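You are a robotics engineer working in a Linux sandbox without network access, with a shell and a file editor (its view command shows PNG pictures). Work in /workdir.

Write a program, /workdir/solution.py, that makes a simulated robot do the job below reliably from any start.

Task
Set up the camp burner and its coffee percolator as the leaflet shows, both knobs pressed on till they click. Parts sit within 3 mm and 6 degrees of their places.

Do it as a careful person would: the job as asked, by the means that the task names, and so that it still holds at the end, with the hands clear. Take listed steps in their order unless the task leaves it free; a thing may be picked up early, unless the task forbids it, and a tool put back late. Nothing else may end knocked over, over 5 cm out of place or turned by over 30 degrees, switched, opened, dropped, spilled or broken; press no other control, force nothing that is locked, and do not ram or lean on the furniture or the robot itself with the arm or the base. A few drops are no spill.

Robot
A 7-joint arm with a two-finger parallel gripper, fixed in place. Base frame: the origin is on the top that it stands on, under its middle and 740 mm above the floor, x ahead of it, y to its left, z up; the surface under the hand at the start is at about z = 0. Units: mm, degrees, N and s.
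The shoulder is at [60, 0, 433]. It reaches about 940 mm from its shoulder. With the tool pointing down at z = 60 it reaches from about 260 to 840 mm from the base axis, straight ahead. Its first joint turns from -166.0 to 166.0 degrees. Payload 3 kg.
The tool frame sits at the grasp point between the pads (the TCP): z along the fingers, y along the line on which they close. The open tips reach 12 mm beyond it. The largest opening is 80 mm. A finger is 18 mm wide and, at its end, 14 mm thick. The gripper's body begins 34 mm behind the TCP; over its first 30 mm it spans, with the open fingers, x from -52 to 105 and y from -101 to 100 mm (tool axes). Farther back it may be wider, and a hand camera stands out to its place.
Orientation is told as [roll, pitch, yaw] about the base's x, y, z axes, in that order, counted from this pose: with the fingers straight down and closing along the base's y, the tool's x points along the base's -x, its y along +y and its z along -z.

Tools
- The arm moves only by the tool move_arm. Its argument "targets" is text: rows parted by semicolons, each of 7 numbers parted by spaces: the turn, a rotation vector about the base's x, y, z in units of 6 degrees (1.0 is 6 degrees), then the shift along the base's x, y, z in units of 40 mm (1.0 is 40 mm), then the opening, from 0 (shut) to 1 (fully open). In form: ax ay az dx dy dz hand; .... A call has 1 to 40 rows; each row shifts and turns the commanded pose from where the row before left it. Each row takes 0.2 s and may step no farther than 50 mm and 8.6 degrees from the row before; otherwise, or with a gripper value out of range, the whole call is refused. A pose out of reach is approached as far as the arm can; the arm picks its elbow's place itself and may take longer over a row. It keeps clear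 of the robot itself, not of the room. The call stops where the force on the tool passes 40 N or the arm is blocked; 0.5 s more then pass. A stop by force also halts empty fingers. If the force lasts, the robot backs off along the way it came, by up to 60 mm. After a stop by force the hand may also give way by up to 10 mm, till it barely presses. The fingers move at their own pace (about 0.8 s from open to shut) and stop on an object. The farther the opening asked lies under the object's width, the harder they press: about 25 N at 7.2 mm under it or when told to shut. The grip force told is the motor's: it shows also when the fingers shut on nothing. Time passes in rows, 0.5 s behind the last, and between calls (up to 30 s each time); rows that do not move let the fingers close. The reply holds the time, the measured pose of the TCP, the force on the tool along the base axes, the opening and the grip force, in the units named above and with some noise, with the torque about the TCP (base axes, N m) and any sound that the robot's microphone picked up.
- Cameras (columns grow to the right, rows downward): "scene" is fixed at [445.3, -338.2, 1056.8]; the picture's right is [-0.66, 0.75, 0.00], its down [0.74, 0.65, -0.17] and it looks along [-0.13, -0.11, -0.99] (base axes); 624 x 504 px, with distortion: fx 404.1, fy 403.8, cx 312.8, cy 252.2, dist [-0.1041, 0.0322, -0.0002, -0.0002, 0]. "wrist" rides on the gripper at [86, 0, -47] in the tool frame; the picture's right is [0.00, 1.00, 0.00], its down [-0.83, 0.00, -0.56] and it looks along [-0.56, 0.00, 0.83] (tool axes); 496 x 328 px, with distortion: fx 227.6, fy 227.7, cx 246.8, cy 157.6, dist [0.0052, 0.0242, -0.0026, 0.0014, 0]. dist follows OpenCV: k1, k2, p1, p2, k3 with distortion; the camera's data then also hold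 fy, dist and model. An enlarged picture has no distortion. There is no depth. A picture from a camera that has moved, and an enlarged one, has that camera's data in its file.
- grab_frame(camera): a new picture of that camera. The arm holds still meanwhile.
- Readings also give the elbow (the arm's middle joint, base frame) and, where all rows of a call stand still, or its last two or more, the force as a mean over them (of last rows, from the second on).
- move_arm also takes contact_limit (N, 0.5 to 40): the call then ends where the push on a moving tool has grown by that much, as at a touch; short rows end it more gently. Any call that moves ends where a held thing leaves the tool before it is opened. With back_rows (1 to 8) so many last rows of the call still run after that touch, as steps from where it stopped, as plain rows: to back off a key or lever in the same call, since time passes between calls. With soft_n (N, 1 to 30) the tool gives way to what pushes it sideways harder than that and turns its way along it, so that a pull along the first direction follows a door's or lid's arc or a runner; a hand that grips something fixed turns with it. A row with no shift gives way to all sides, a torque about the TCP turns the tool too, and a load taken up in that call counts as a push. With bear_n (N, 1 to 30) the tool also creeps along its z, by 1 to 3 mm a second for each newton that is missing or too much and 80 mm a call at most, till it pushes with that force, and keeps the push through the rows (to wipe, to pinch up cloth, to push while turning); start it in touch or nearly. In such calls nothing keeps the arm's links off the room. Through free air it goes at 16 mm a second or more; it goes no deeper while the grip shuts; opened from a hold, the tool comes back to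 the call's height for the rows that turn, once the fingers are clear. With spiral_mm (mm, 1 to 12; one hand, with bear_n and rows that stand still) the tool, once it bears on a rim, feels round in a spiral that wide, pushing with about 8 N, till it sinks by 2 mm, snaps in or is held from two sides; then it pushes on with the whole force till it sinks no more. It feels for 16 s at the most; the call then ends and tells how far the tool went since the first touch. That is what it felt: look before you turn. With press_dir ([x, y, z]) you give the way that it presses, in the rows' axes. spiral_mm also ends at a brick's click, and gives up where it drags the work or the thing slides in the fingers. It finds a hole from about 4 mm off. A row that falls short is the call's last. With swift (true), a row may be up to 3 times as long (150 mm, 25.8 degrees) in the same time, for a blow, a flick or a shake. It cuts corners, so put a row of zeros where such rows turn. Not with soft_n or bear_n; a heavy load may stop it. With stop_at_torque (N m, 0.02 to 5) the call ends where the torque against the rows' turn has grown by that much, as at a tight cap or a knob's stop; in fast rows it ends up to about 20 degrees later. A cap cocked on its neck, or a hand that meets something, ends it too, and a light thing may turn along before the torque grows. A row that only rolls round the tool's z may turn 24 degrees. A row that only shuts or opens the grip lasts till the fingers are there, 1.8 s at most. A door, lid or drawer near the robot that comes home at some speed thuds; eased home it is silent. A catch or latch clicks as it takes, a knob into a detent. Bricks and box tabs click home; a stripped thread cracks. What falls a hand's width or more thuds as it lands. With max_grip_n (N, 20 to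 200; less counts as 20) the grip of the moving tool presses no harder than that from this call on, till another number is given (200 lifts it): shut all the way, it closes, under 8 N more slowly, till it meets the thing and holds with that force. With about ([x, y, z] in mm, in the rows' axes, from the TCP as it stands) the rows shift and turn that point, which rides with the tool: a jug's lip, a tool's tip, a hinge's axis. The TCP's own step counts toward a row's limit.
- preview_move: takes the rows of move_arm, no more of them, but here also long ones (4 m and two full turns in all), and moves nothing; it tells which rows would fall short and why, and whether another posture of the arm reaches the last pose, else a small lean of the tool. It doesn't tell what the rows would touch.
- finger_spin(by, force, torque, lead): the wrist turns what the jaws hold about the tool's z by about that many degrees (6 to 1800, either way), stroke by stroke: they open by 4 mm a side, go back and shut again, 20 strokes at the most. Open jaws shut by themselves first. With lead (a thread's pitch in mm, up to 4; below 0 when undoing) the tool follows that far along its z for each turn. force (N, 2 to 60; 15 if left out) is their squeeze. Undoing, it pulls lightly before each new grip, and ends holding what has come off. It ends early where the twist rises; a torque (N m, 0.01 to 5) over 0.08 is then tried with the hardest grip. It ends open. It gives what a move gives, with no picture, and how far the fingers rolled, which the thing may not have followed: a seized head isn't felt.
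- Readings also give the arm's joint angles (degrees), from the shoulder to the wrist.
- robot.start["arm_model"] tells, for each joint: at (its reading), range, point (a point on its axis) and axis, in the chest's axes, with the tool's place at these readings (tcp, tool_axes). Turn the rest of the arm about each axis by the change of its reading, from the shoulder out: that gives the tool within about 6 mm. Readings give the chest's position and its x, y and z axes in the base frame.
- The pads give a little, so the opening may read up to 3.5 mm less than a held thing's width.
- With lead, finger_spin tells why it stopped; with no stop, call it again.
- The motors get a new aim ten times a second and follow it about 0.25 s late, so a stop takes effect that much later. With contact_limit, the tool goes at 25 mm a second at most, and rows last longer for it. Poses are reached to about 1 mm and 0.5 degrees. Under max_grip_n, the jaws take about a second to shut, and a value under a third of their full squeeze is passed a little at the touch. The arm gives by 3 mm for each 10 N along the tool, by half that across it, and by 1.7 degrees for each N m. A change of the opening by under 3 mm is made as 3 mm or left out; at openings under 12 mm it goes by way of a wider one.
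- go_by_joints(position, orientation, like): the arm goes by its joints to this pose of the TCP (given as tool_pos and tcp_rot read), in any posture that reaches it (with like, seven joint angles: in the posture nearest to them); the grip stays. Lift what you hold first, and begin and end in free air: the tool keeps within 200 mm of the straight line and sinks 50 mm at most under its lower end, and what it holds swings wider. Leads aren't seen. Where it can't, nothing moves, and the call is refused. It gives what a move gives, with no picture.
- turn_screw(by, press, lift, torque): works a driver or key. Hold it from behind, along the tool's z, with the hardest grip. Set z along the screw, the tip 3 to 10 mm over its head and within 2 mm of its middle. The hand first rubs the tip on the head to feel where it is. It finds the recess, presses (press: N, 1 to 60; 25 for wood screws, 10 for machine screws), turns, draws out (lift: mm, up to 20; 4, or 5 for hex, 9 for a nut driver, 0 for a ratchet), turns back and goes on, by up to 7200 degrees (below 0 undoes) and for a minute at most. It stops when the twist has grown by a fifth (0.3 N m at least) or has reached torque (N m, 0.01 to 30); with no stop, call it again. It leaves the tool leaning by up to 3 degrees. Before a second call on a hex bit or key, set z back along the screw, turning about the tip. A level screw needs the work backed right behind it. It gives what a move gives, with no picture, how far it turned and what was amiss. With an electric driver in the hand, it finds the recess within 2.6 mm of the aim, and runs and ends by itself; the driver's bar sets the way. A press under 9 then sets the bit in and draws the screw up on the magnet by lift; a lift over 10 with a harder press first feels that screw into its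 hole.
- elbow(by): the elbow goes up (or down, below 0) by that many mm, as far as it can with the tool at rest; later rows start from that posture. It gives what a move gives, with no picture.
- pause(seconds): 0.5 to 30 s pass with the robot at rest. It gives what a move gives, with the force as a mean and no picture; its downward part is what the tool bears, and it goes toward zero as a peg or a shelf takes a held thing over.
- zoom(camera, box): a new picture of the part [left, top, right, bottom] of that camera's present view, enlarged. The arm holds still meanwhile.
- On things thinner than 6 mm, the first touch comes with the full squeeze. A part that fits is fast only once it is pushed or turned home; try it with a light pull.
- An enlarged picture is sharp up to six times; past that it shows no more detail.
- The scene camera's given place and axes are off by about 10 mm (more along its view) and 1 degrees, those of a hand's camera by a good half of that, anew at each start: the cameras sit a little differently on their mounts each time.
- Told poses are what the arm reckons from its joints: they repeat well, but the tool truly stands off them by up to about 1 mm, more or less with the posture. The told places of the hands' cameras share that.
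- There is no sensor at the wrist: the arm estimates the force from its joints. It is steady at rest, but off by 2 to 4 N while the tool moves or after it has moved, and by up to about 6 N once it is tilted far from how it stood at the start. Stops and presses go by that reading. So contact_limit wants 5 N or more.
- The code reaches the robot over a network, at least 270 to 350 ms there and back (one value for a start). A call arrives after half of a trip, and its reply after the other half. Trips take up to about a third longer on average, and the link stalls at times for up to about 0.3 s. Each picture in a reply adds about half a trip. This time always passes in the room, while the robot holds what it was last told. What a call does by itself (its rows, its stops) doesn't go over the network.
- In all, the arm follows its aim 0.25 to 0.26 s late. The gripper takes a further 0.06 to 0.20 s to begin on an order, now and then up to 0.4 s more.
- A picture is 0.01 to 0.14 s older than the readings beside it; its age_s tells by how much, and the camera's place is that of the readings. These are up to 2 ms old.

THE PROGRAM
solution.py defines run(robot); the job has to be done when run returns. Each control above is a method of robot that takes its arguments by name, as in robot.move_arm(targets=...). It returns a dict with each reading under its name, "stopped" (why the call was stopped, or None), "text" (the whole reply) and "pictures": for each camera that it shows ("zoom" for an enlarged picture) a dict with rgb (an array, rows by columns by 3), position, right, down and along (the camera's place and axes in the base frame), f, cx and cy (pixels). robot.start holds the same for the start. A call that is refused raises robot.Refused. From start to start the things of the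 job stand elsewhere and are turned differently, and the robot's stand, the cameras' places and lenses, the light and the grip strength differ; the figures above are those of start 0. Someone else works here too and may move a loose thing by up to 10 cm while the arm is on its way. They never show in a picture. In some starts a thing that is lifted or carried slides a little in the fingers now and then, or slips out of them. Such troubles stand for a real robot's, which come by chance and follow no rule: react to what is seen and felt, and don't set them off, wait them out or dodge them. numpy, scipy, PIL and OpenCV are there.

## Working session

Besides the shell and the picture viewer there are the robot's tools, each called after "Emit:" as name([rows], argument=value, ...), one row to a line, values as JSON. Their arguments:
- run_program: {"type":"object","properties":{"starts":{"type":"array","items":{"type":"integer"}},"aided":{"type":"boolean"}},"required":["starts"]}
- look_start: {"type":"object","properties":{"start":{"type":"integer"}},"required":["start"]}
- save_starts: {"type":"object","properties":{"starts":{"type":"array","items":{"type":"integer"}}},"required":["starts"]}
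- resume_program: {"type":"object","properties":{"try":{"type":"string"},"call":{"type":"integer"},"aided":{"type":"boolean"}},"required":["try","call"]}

Start 0 reads:
time: 0.0
tool_pos: [-104.7, -425.4, 272.1]
tcp_rot: [0.0, 0.0, -0.1]
ft_force: [0.0, 0.0, 0.0]
ft_torque: [0.0, 0.0, 0.0]
gripper_width: 80.0
grasp_force: 0.1
joint angles: [-110.9, 0.1, -0.2, 145.5, 0.0, 34.5, -111.1]
elbow: [30.1, -77.0, 749.2]
chest position: [0.0, -0.0, 433.0]
chest axes: [[1.0, 0.0, 0.0], [0.0, 1.0, 0.0], [0.0, 0.0, 1.0]]
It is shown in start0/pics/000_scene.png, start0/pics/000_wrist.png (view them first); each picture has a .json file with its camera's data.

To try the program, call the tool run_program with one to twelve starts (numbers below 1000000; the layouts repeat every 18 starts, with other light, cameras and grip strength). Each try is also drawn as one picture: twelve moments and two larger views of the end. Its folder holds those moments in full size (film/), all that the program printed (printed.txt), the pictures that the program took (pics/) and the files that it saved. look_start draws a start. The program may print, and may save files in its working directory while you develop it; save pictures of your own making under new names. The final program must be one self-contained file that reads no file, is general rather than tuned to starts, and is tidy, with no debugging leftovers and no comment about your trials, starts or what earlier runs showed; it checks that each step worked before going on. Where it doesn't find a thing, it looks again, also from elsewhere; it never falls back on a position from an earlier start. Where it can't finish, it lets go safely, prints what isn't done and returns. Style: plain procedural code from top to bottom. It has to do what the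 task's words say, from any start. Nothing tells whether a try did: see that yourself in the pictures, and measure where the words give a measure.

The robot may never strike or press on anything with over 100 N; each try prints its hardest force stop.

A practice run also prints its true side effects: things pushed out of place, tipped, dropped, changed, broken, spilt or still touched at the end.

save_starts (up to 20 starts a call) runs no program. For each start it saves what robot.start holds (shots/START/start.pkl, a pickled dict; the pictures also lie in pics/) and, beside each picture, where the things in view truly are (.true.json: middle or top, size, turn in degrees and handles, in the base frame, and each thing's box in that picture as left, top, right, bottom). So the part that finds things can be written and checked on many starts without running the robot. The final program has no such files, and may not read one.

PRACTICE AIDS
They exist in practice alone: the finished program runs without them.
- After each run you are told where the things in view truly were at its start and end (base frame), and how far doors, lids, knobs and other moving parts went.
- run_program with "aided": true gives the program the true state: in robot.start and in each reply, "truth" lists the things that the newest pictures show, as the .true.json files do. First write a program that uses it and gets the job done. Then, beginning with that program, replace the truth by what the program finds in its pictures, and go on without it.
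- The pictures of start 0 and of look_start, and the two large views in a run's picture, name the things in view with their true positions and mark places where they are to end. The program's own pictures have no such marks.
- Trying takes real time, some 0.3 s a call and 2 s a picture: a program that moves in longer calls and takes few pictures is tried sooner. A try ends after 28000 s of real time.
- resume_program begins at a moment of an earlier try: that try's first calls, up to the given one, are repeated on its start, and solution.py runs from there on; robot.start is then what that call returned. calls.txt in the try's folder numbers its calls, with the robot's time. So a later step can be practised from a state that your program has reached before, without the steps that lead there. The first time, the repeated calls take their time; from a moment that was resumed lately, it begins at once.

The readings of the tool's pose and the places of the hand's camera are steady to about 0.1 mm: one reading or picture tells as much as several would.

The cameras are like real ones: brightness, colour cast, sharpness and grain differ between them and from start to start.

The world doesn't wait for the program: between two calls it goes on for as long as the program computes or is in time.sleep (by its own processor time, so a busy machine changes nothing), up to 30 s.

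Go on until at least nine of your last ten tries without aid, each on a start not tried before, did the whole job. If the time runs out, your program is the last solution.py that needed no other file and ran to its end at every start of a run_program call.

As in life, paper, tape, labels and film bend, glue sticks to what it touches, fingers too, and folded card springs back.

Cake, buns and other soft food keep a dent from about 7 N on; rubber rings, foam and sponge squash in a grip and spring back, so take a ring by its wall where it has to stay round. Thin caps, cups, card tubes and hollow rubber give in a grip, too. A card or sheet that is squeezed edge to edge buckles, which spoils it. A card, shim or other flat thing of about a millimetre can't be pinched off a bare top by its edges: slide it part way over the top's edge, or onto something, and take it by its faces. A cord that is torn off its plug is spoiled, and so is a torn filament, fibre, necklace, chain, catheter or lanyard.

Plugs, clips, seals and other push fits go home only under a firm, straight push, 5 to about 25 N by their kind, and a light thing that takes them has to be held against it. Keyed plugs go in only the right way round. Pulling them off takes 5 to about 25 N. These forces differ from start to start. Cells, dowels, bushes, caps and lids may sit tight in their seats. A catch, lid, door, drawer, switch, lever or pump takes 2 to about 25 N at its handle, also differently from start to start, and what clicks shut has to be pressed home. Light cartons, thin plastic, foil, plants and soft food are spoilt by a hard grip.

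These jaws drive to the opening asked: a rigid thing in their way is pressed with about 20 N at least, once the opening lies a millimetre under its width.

```bash
cd /workdir; ls -laR . | head -50; cat start0/pics/*.json; nproc; free -g; python3 -c "import cv2, numpy, scipy; print(cv2.__version__, numpy.__version__, scipy.__version__)"; pip list 2>/dev/null
```

```text
.:
total 16
drwxr-xr-x  4 agent agent 4096 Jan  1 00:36 .
drwxr-xr-x 22 root  root  4096 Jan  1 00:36 ..
drwxr-xr-x  2 agent agent 4096 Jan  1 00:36 pics
drwxr-xr-x  3 agent agent 4096 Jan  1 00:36 start0

./pics:
total 8
drwxr-xr-x 2 agent agent 4096 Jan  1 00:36 .
drwxr-xr-x 4 agent agent 4096 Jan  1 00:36 ..

./start0:
total 12
drwxr-xr-x 3 agent agent 4096 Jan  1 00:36 .
drwxr-xr-x 4 agent agent 4096 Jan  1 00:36 ..
drwxr-xr-x 2 agent agent 4096 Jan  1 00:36 pics

./start0/pics:
total 808
drwxr-xr-x 2 agent agent   4096 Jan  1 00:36 .
drwxr-xr-x 3 agent agent   4096 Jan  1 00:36 ..
-rw-r--r-- 1 agent agent    275 Jan  1  1970 000_scene.json
-rw-r--r-- 1 agent agent 576925 Jan  1  1970 000_scene.png
-rw-r--r-- 1 agent agent    273 Jan  1  1970 000_wrist.json
-rw-r--r-- 1 agent agent 233157 Jan  1  1970 000_wrist.png
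{"position": [445.3, -338.2, 1056.8], "right": [-0.6646, 0.7472, 0.0], "down": [0.736, 0.6547, -0.172], "along": [-0.1285, -0.1143, -0.9851], "f": 404.1, "cx": 312.8, "cy": 252.2, "fy": 403.8, "dist": [-0.1041, 0.0322, -0.0002, -0.0002, 0], "model": "radial", "age_s": 0.027}{"position": [-190.5, -425.4, 319.4], "right": [0.0011, 1.0, 0.0004], "down": [0.8256, -0.0011, 0.5642], "along": [0.5642, -0.0003, -0.8256], "f": 227.6, "cx": 246.8, "cy": 157.6, "fy": 227.7, "dist": [0.0052, 0.0242, -0.0026, 0.0014, 0], "model": "radial", "age_s": 0.048}2
               total        used        free      shared  buff/cache   available
Mem:               3           0           3           0           0           3
Swap:              0           0           0
4.12.0 2.3.5 1.16.1
```

View /workdir/start0/pics/000_scene.png

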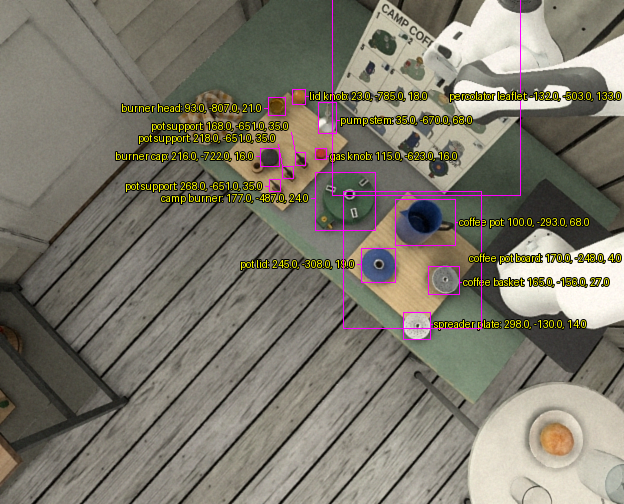

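View /workdir/start0/pics/000_wrist.png

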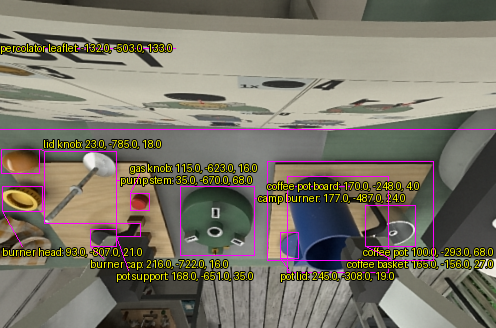

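Emit:
save_starts(starts=[0,1,2,3,4,5,6,7,8,9,10,11,12,13,14,15,16,17])

```text
shots/0: start.pkl, pics/000_scene.true.json, pics/000_wrist.true.json
shots/1: start.pkl, pics/000_scene.true.json, pics/000_wrist.true.json
shots/2: start.pkl, pics/000_scene.true.json, pics/000_wrist.true.json
shots/3: start.pkl, pics/000_scene.true.json, pics/000_wrist.true.json
shots/4: start.pkl, pics/000_scene.true.json, pics/000_wrist.true.json
shots/5: start.pkl, pics/000_scene.true.json, pics/000_wrist.true.json
shots/6: start.pkl, pics/000_scene.true.json, pics/000_wrist.true.json
shots/7: start.pkl, pics/000_scene.true.json, pics/000_wrist.true.json
shots/8: start.pkl, pics/000_scene.true.json, pics/000_wrist.true.json
shots/9: start.pkl, pics/000_scene.true.json, pics/000_wrist.true.json
shots/10: start.pkl, pics/000_scene.true.json, pics/000_wrist.true.json
shots/11: start.pkl, pics/000_scene.true.json, pics/000_wrist.true.json
shots/12: start.pkl, pics/000_scene.true.json, pics/000_wrist.true.json
shots/13: start.pkl, pics/000_scene.true.json, pics/000_wrist.true.json
shots/14: start.pkl, pics/000_scene.true.json, pics/000_wrist.true.json
shots/15: start.pkl, pics/000_scene.true.json, pics/000_wrist.true.json
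shots/16: start.pkl, pics/000_scene.true.json, pics/000_wrist.true.json
shots/17: start.pkl, pics/000_scene.true.json, pics/000_wrist.true.json
```

Emit:
look_start(start=1)

```text
time: 0.0
tool_pos: [484.6, 21.3, 295.2]
tcp_rot: [0.0, 0.0, 0.1]
ft_force: [0.0, 0.0, 0.0]
ft_torque: [0.0, 0.0, 0.0]
gripper_width: 80.0
grasp_force: 0.0
joint angles: [0.2, -7.8, 2.7, 150.5, 0.6, 37.3, 2.4]
elbow: [98.9, 3.9, 757.0]
chest position: [0.0, 0.0, 432.9]
chest axes: [[1.0, 0.0004, 0.0], [-0.0004, 1.0, 0.0], [0.0, 0.0, 1.0]]
pictures: runs/002_start1/pics/000_scene.png, runs/002_start1/pics/000_wrist.png
```

```bash
cd /workdir; ls -R shots/0 runs; cat shots/0/pics/000_scene.true.json; echo; cat shots/0/pics/000_wrist.true.json; python3 -c "
import pickle
d=pickle.load(open('shots/0/start.pkl','rb'))
for k,v in d.items():
    if k!='pictures': print(k, v)
for k,v in d['pictures'].items():
    print(k, {a:(b if a!='rgb' else b.shape) for a,b in v.items()})
"
```

```text
runs:
002_start1

runs/002_start1:
pics

runs/002_start1/pics:
000_scene.json
000_scene.png
000_wrist.json
000_wrist.png

shots/0:
pics
start.pkl

shots/0/pics:
000_scene.json
000_scene.png
000_scene.true.json
000_wrist.json
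000_wrist.png
000_wrist.true.json
{"time_s": 0.0, "things": [{"name": "camp burner", "centre": [177.0, -487.0, 24.0], "size": [144.0, 180.0, 48.0], "yaw": 84.0, "tilt": 0, "foot_top_z": [0.0, 48.0], "box": [315, 172, 375, 230]}, {"name": "burner head", "centre": [93.0, -807.0, 21.0], "size": [48.0, 48.0, 26.0], "yaw": 120.0, "tilt": 0, "foot_top_z": [8.0, 34.0], "box": [268, 97, 285, 115]}, {"name": "burner cap", "centre": [216.0, -722.0, 16.0], "size": [50.0, 50.0, 16.0], "yaw": 163.0, "tilt": 0, "foot_top_z": [8.0, 24.0], "box": [260, 148, 279, 166]}, {"name": "pot support", "centre": [268.0, -651.0, 35.0], "size": [31.0, 4.0, 54.0], "yaw": 90.0, "tilt": 0, "foot_top_z": [8.0, 62.0], "box": [269, 179, 280, 191]}, {"name": "pot support", "centre": [218.0, -651.0, 35.0], "size": [31.0, 4.0, 54.0], "yaw": 90.0, "tilt": 0, "foot_top_z": [8.0, 62.0], "box": [282, 166, 293, 178]}, {"name": "pot support", "centre": [168.0, -651.0, 35.0], "size": [31.0, 4.0, 54.0], "yaw": 90.0, "tilt": 0, "foot_top_z": [8.0, 62.0], "box": [295, 152, 305, 165]}, {"name": "coffee pot", "centre": [100.0, -293.0, 68.0], "size": [146.0, 96.0, 120.0], "yaw": 120.0, "tilt": 0, "foot_top_z": [8.0, 128.0], "box": [395, 199, 455, 245]}, {"name": "pump stem", "centre": [35.0, -670.0, 68.0], "size": [50.0, 50.0, 120.0], "yaw": 177.0, "tilt": 0, "foot_top_z": [8.0, 128.0], "box": [318, 102, 336, 133]}, {"name": "coffee basket", "centre": [165.0, -156.0, 27.0], "size": [70.0, 70.0, 38.0], "yaw": 90.0, "tilt": 0, "foot_top_z": [8.0, 46.0], "box": [428, 266, 459, 294]}, {"name": "spreader plate", "centre": [298.0, -130.0, 14.0], "size": [70.0, 70.0, 12.0], "yaw": 91.0, "tilt": 0, "foot_top_z": [8.0, 20.0], "box": [403, 312, 430, 339]}, {"name": "pot lid", "centre": [245.0, -308.0, 19.0], "size": [90.0, 90.0,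 22.0], "yaw": 90.0, "tilt": 0, "foot_top_z": [8.0, 30.0], "box": [361, 248, 395, 282]}, {"name": "gas knob", "centre": [115.0, -623.0, 16.0], "size": [28.0, 28.0, 16.0], "yaw": -137.0, "tilt": 0, "foot_top_z": [8.0, 24.0], "box": [315, 148, 326, 159]}, {"name": "lid knob", "centre": [23.0, -785.0, 18.0], "size": [36.0, 36.0, 26.0], "yaw": -96.0, "tilt": 20, "foot_top_z": [-1.0, 38.0], "box": [292, 89, 305, 104]}, {"name": "percolator leaflet", "centre": [-132.0, -503.0, 133.0], "size": [420.0, 193.0, 265.0], "yaw": 88.0, "tilt": 0, "foot_top_z": [0.0, 265.0], "box": [332, -4, 520, 195]}, {"name": "coffee pot board", "centre": [170.0, -248.0, 4.0], "size": [260.0, 270.0, 8.0], "yaw": 90.0, "tilt": 0, "foot_top_z": [0.0, 8.0], "box": [343, 191, 481, 328]}]}
{"time_s": 0.0, "things": [{"name": "camp burner", "centre": [177.0, -487.0, 24.0], "size": [144.0, 180.0, 48.0], "yaw": 84.0, "tilt": 0, "foot_top_z": [0.0, 48.0], "box": [180, 186, 254, 255]}, {"name": "burner head", "centre": [93.0, -807.0, 21.0], "size": [48.0, 48.0, 26.0], "yaw": 120.0, "tilt": 0, "foot_top_z": [8.0, 34.0], "box": [2, 186, 42, 211]}, {"name": "burner cap", "centre": [216.0, -722.0, 16.0], "size": [50.0, 50.0, 16.0], "yaw": 163.0, "tilt": 0, "foot_top_z": [8.0, 24.0], "box": [90, 229, 116, 246]}, {"name": "pot support", "centre": [268.0, -651.0, 35.0], "size": [31.0, 4.0, 54.0], "yaw": 90.0, "tilt": 0, "foot_top_z": [8.0, 62.0]}, {"name": "pot support", "centre": [218.0, -651.0, 35.0], "size": [31.0, 4.0, 54.0], "yaw": 90.0, "tilt": 0, "foot_top_z": [8.0, 62.0]}, {"name": "pot support", "centre": [168.0, -651.0, 35.0], "size": [31.0, 4.0, 54.0], "yaw": 90.0, "tilt": 0, "foot_top_z": [8.0, 62.0], "box": [116, 223, 140, 236]}, {"name": "coffee pot", "centre": [100.0, -293.0, 68.0], "size": [146.0, 96.0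, 120.0], "yaw": 120.0, "tilt": 0, "foot_top_z": [8.0, 128.0], "box": [287, 176, 388, 272]}, {"name": "pump stem", "centre": [35.0, -670.0, 68.0], "size": [50.0, 50.0, 120.0], "yaw": 177.0, "tilt": 0, "foot_top_z": [8.0, 128.0], "box": [44, 151, 116, 223]}, {"name": "coffee basket", "centre": [165.0, -156.0, 27.0], "size": [70.0, 70.0, 38.0], "yaw": 90.0, "tilt": 0, "foot_top_z": [8.0, 46.0], "box": [365, 205, 415, 246]}, {"name": "spreader plate", "centre": [298.0, -130.0, 14.0], "size": [70.0, 70.0, 12.0], "yaw": 91.0, "tilt": 0, "foot_top_z": [8.0, 20.0]}, {"name": "pot lid", "centre": [245.0, -308.0, 19.0], "size": [90.0, 90.0, 22.0], "yaw": 90.0, "tilt": 0, "foot_top_z": [8.0, 30.0], "box": [280, 232, 298, 258]}, {"name": "gas knob", "centre": [115.0, -623.0, 16.0], "size": [28.0, 28.0, 16.0], "yaw": -137.0, "tilt": 0, "foot_top_z": [8.0, 24.0], "box": [130, 193, 149, 210]}, {"name": "lid knob", "centre": [23.0, -785.0, 18.0], "size": [36.0, 36.0, 26.0], "yaw": -96.0, "tilt": 20, "foot_top_z": [-1.0, 38.0], "box": [1, 149, 39, 173]}, {"name": "percolator leaflet", "centre": [-132.0, -503.0, 133.0], "size": [420.0, 193.0, 265.0], "yaw": 88.0, "tilt": 0, "foot_top_z": [0.0, 265.0], "box": [-39, -32, 535, 129]}, {"name": "coffee pot board", "centre": [170.0, -248.0, 4.0], "size": [260.0, 270.0, 8.0], "yaw": 90.0, "tilt": 0, "foot_top_z": [0.0, 8.0], "box": [267, 161, 433, 260]}]}stopped None
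text time: 0.0
tool_pos: [-104.7, -425.4, 272.1]
tcp_rot: [0.0, 0.0, -0.1]
ft_force: [0.0, 0.0, 0.0]
ft_torque: [0.0, 0.0, 0.0]
gripper_width: 80.0
grasp_force: 0.1
joint angles: [-110.9, 0.1, -0.2, 145.5, 0.0, 34.5, -111.1]
elbow: [30.1, -77.0, 749.2]
chest position: [0.0, -0.0, 433.0]
chest axes: [[1.0, 0.0, 0.0], [0.0, 1.0, 0.0], [0.0, 0.0, 1.0]]
time 0.0
tool_pos [-104.7, -425.4, 272.1]
tcp_rot [0.0, 0.0, -0.1]
ft_force [0.0, 0.0, 0.0]
ft_torque [0.0, 0.0, 0.0]
gripper_width 80.0
grasp_force 0.1
joint angles [-110.9, 0.1, -0.2, 145.5, 0.0, 34.5, -111.1]
elbow [30.1, -77.0, 749.2]
chest position [0.0, -0.0, 433.0]
chest axes [[1.0, 0.0, 0.0], [0.0, 1.0, 0.0], [0.0, 0.0, 1.0]]
arm_model {'at': [-110.94, 0.05, -0.23, 145.46, 0.03, 34.55, -111.12], 'range': [[-164.0, 164.0], [-99.0, 99.0], [-164.0, 164.0], [6.0, 174.0], [-164.0, 164.0], [-33.0, 179.0], [-209.0, 119.0]], 'point': [[60.0, 0.0, 0.0], [60.0, 0.0, 0.0], [59.9, -0.3, 316.0], [30.1, -77.2, 316.0], [-73.0, -343.4, 46.2], [-73.0, -343.4, 46.2], [-104.7, -425.4, -60.9]], 'axis': [[0.0, 0.0, 1.0], [0.934, -0.3573, 0.0], [-0.0003, -0.0008, 1.0], [0.9325, -0.3612, 0.0], [-0.2045, -0.5281, -0.8242], [0.9324, -0.3616, 0.0003], [0.0006, 0.0008, -1.0]], 'slides': [False, False, False, False, False, False, False], 'tcp': [-104.7, -425.3, -160.9], 'tool_axes': [[-1.0, 0.0013, -0.0006], [0.0013, 1.0, 0.0008], [0.0006, 0.0008, -1.0]]}
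scene {'position': array([ 445.3, -338.2, 1056.8]), 'right': array([-0.6646,  0.7472,  0.    ]), 'down': array([ 0.736 ,  0.6547, -0.172 ]), 'along': array([-0.1285, -0.1143, -0.9851]), 'f': 404.1, 'cx': 312.8, 'cy': 252.2, 'fy': 403.8, 'dist': array([-0.1041,  0.0322, -0.0002, -0.0002,  0.    ]), 'model': 'radial', 'age_s': 0.027, 'rgb': (504, 624, 3)}
wrist {'position': array([-190.5, -425.4,  319.4]), 'right': array([1.1e-03, 1.0e+00, 4.0e-04]), 'down': array([ 0.8256, -0.0011,  0.5642]), 'along': array([ 5.642e-01, -3.000e-04, -8.256e-01]), 'f': 227.6, 'cx': 246.8, 'cy': 157.6, 'fy': 227.7, 'dist': array([ 0.0052,  0.0242, -0.0026,  0.0014,  0.    ]), 'model': 'radial', 'age_s': 0.048, 'rgb': (328, 496, 3)}
```

View /workdir/runs/002_start1/pics/000_scene.png

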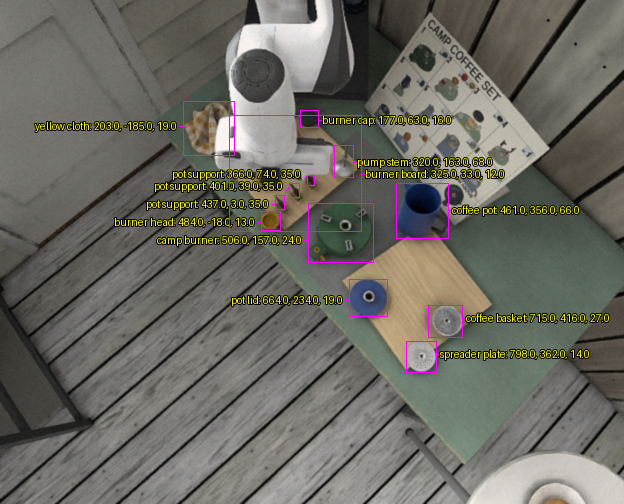

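View /workdir/runs/002_start1/pics/000_wrist.png

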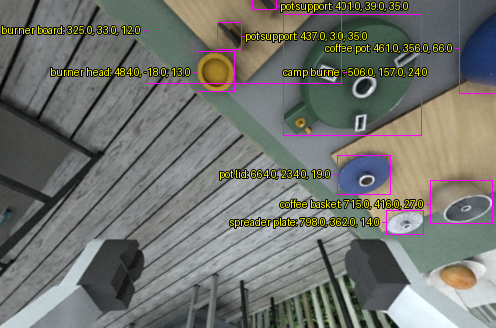

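```bash
cd /workdir; mkdir -p tmp; cat > tools_sum.py <<'E'
import pickle, json, numpy as np, cv2
ims=[]
for s in range(18):
    d=pickle.load(open(f'shots/{s}/start.pkl','rb'))
    sc=d['pictures']['scene']
    print('=====',s,d['tool_pos'],d['tcp_rot'],sc['position'],sc['along'],sc['right'],sc['f'],sc['rgb'].shape, d['pictures']['wrist']['rgb'].shape, d['pictures']['wrist']['f'])
    T={}
    for c in ('scene','wrist'):
        for t in json.load(open(f'shots/{s}/pics/000_{c}.true.json'))['things']:
            T[(t['name'],tuple(t['centre']))]=t
    for k,t in sorted(T.items()):
        print('  ',t['name'],t['centre'],t['size'],'yaw',t['yaw'],'tilt',t['tilt'],t['foot_top_z'], 'r=%.0f'%np.hypot(*t['centre'][:2]), {k:v for k,v in t.items() if k not in ('name','centre','size','yaw','tilt','foot_top_z','box')} or '')
    im=sc['rgb'].copy(); cv2.putText(im,str(s),(10,30),0,1,(255,255,0),2)
    ims.append(cv2.resize(im,(624,504)))
for k in range(3):
    M=np.vstack([np.hstack(ims[k*6+r*3:k*6+r*3+3]) for r in range(2)])
    cv2.imwrite(f'tmp/m{k}.png',M[:,:,::-1])
E
python3 tools_sum.py
```

```text
===== 0 [-104.7, -425.4, 272.1] [0.0, 0.0, -0.1] [ 445.3 -338.2 1056.8] [-0.1285 -0.1143 -0.9851] [-0.6646  0.7472  0.    ] 404.1 (504, 624, 3) (328, 496, 3) 227.6
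   burner cap [216.0, -722.0, 16.0] [50.0, 50.0, 16.0] yaw 163.0 tilt 0 [8.0, 24.0] r=754 
   burner head [93.0, -807.0, 21.0] [48.0, 48.0, 26.0] yaw 120.0 tilt 0 [8.0, 34.0] r=812 
   camp burner [177.0, -487.0, 24.0] [144.0, 180.0, 48.0] yaw 84.0 tilt 0 [0.0, 48.0] r=518 
   coffee basket [165.0, -156.0, 27.0] [70.0, 70.0, 38.0] yaw 90.0 tilt 0 [8.0, 46.0] r=227 
   coffee pot [100.0, -293.0, 68.0] [146.0, 96.0, 120.0] yaw 120.0 tilt 0 [8.0, 128.0] r=310 
   coffee pot board [170.0, -248.0, 4.0] [260.0, 270.0, 8.0] yaw 90.0 tilt 0 [0.0, 8.0] r=301 
   gas knob [115.0, -623.0, 16.0] [28.0, 28.0, 16.0] yaw -137.0 tilt 0 [8.0, 24.0] r=634 
   lid knob [23.0, -785.0, 18.0] [36.0, 36.0, 26.0] yaw -96.0 tilt 20 [-1.0, 38.0] r=785 
   percolator leaflet [-132.0, -503.0, 133.0] [420.0, 193.0, 265.0] yaw 88.0 tilt 0 [0.0, 265.0] r=520 
   pot lid [245.0, -308.0, 19.0] [90.0, 90.0, 22.0] yaw 90.0 tilt 0 [8.0, 30.0] r=394 
   pot support [168.0, -651.0, 35.0] [31.0, 4.0, 54.0] yaw 90.0 tilt 0 [8.0, 62.0] r=672 
   pot support [218.0, -651.0, 35.0] [31.0, 4.0, 54.0] yaw 90.0 tilt 0 [8.0, 62.0] r=687 
   pot support [268.0, -651.0, 35.0] [31.0, 4.0, 54.0] yaw 90.0 tilt 0 [8.0, 62.0] r=704 
   pump stem [35.0, -670.0, 68.0] [50.0, 50.0, 120.0] yaw 177.0 tilt 0 [8.0, 128.0] r=671 
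   spreader plate [298.0, -130.0, 14.0] [70.0, 70.0, 12.0] yaw 91.0 tilt 0 [8.0, 20.0] r=325 
===== 1 [484.6, 21.3, 295.2] [0.0, 0.0, 0.1] [ 835.   114.2 1016.5] [-0.271  -0.0144 -0.9625] [-0.053   0.9986  0.    ] 418.2 (504, 624, 3) (328, 496, 3) 227.6
   burner board [325.0, 33.0, 12.0] [230.0, 270.0, 23.0] yaw 45.0 tilt 0 [0.0, 23.0] r=327 
   burner cap [177.0, 63.0, 16.0] [50.0, 50.0, 16.0] yaw 60.0 tilt 0 [8.0, 24.0] r=188 
   burner head [484.0, -18.0, 13.0] [48.0, 48.0, 26.0] yaw -148.0 tilt 0 [0.0, 26.0] r=484 
   camp burner [506.0, 157.0, 24.0] [144.0, 180.0, 48.0] yaw 41.0 tilt 0 [0.0, 48.0] r=530 
   coffee basket [715.0, 416.0, 27.0] [70.0, 70.0, 38.0] yaw 38.0 tilt 0 [8.0, 46.0] r=827 
   coffee pot [461.0, 356.0, 66.0] [146.0, 96.0, 120.0] yaw 46.0 tilt 7 [-3.0, 136.0] r=582 
   pot lid [664.0, 234.0, 19.0] [90.0, 90.0, 22.0] yaw 111.0 tilt 0 [8.0, 30.0] r=704 
   pot support [366.0, 74.0, 35.0] [31.0, 4.0, 54.0] yaw 45.0 tilt 0 [8.0, 62.0] r=373 
   pot support [401.0, 39.0, 35.0] [31.0, 4.0, 54.0] yaw 45.0 tilt 0 [8.0, 62.0] r=403 
   pot support [437.0, 3.0, 35.0] [31.0, 4.0, 54.0] yaw 45.0 tilt 0 [8.0, 62.0] r=437 
   pump stem [320.0, 163.0, 68.0] [50.0, 50.0, 120.0] yaw 155.0 tilt 0 [8.0, 128.0] r=359 
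   spreader plate [798.0, 362.0, 14.0] [70.0, 70.0, 12.0] yaw 114.0 tilt 0 [8.0, 20.0] r=876 Traceback (most recent call last):
  File "/workdir/tools_sum.py", line 12, in <module>
    print('  ',t['name'],t['centre'],t['size'],'yaw',t['yaw'],'tilt',t['tilt'],t['foot_top_z'], 'r=%.0f'%np.hypot(*t['centre'][:2]), {k:v for k,v in t.items() if k not in ('name','centre','size','yaw','tilt','foot_top_z','box')} or '')
                                     ~^^^^^^^^
KeyError: 'size'
```

View /workdir/tmp/m0.png

```text
The path /workdir/tmp/m0.png does not exist. Please provide a valid path.
```

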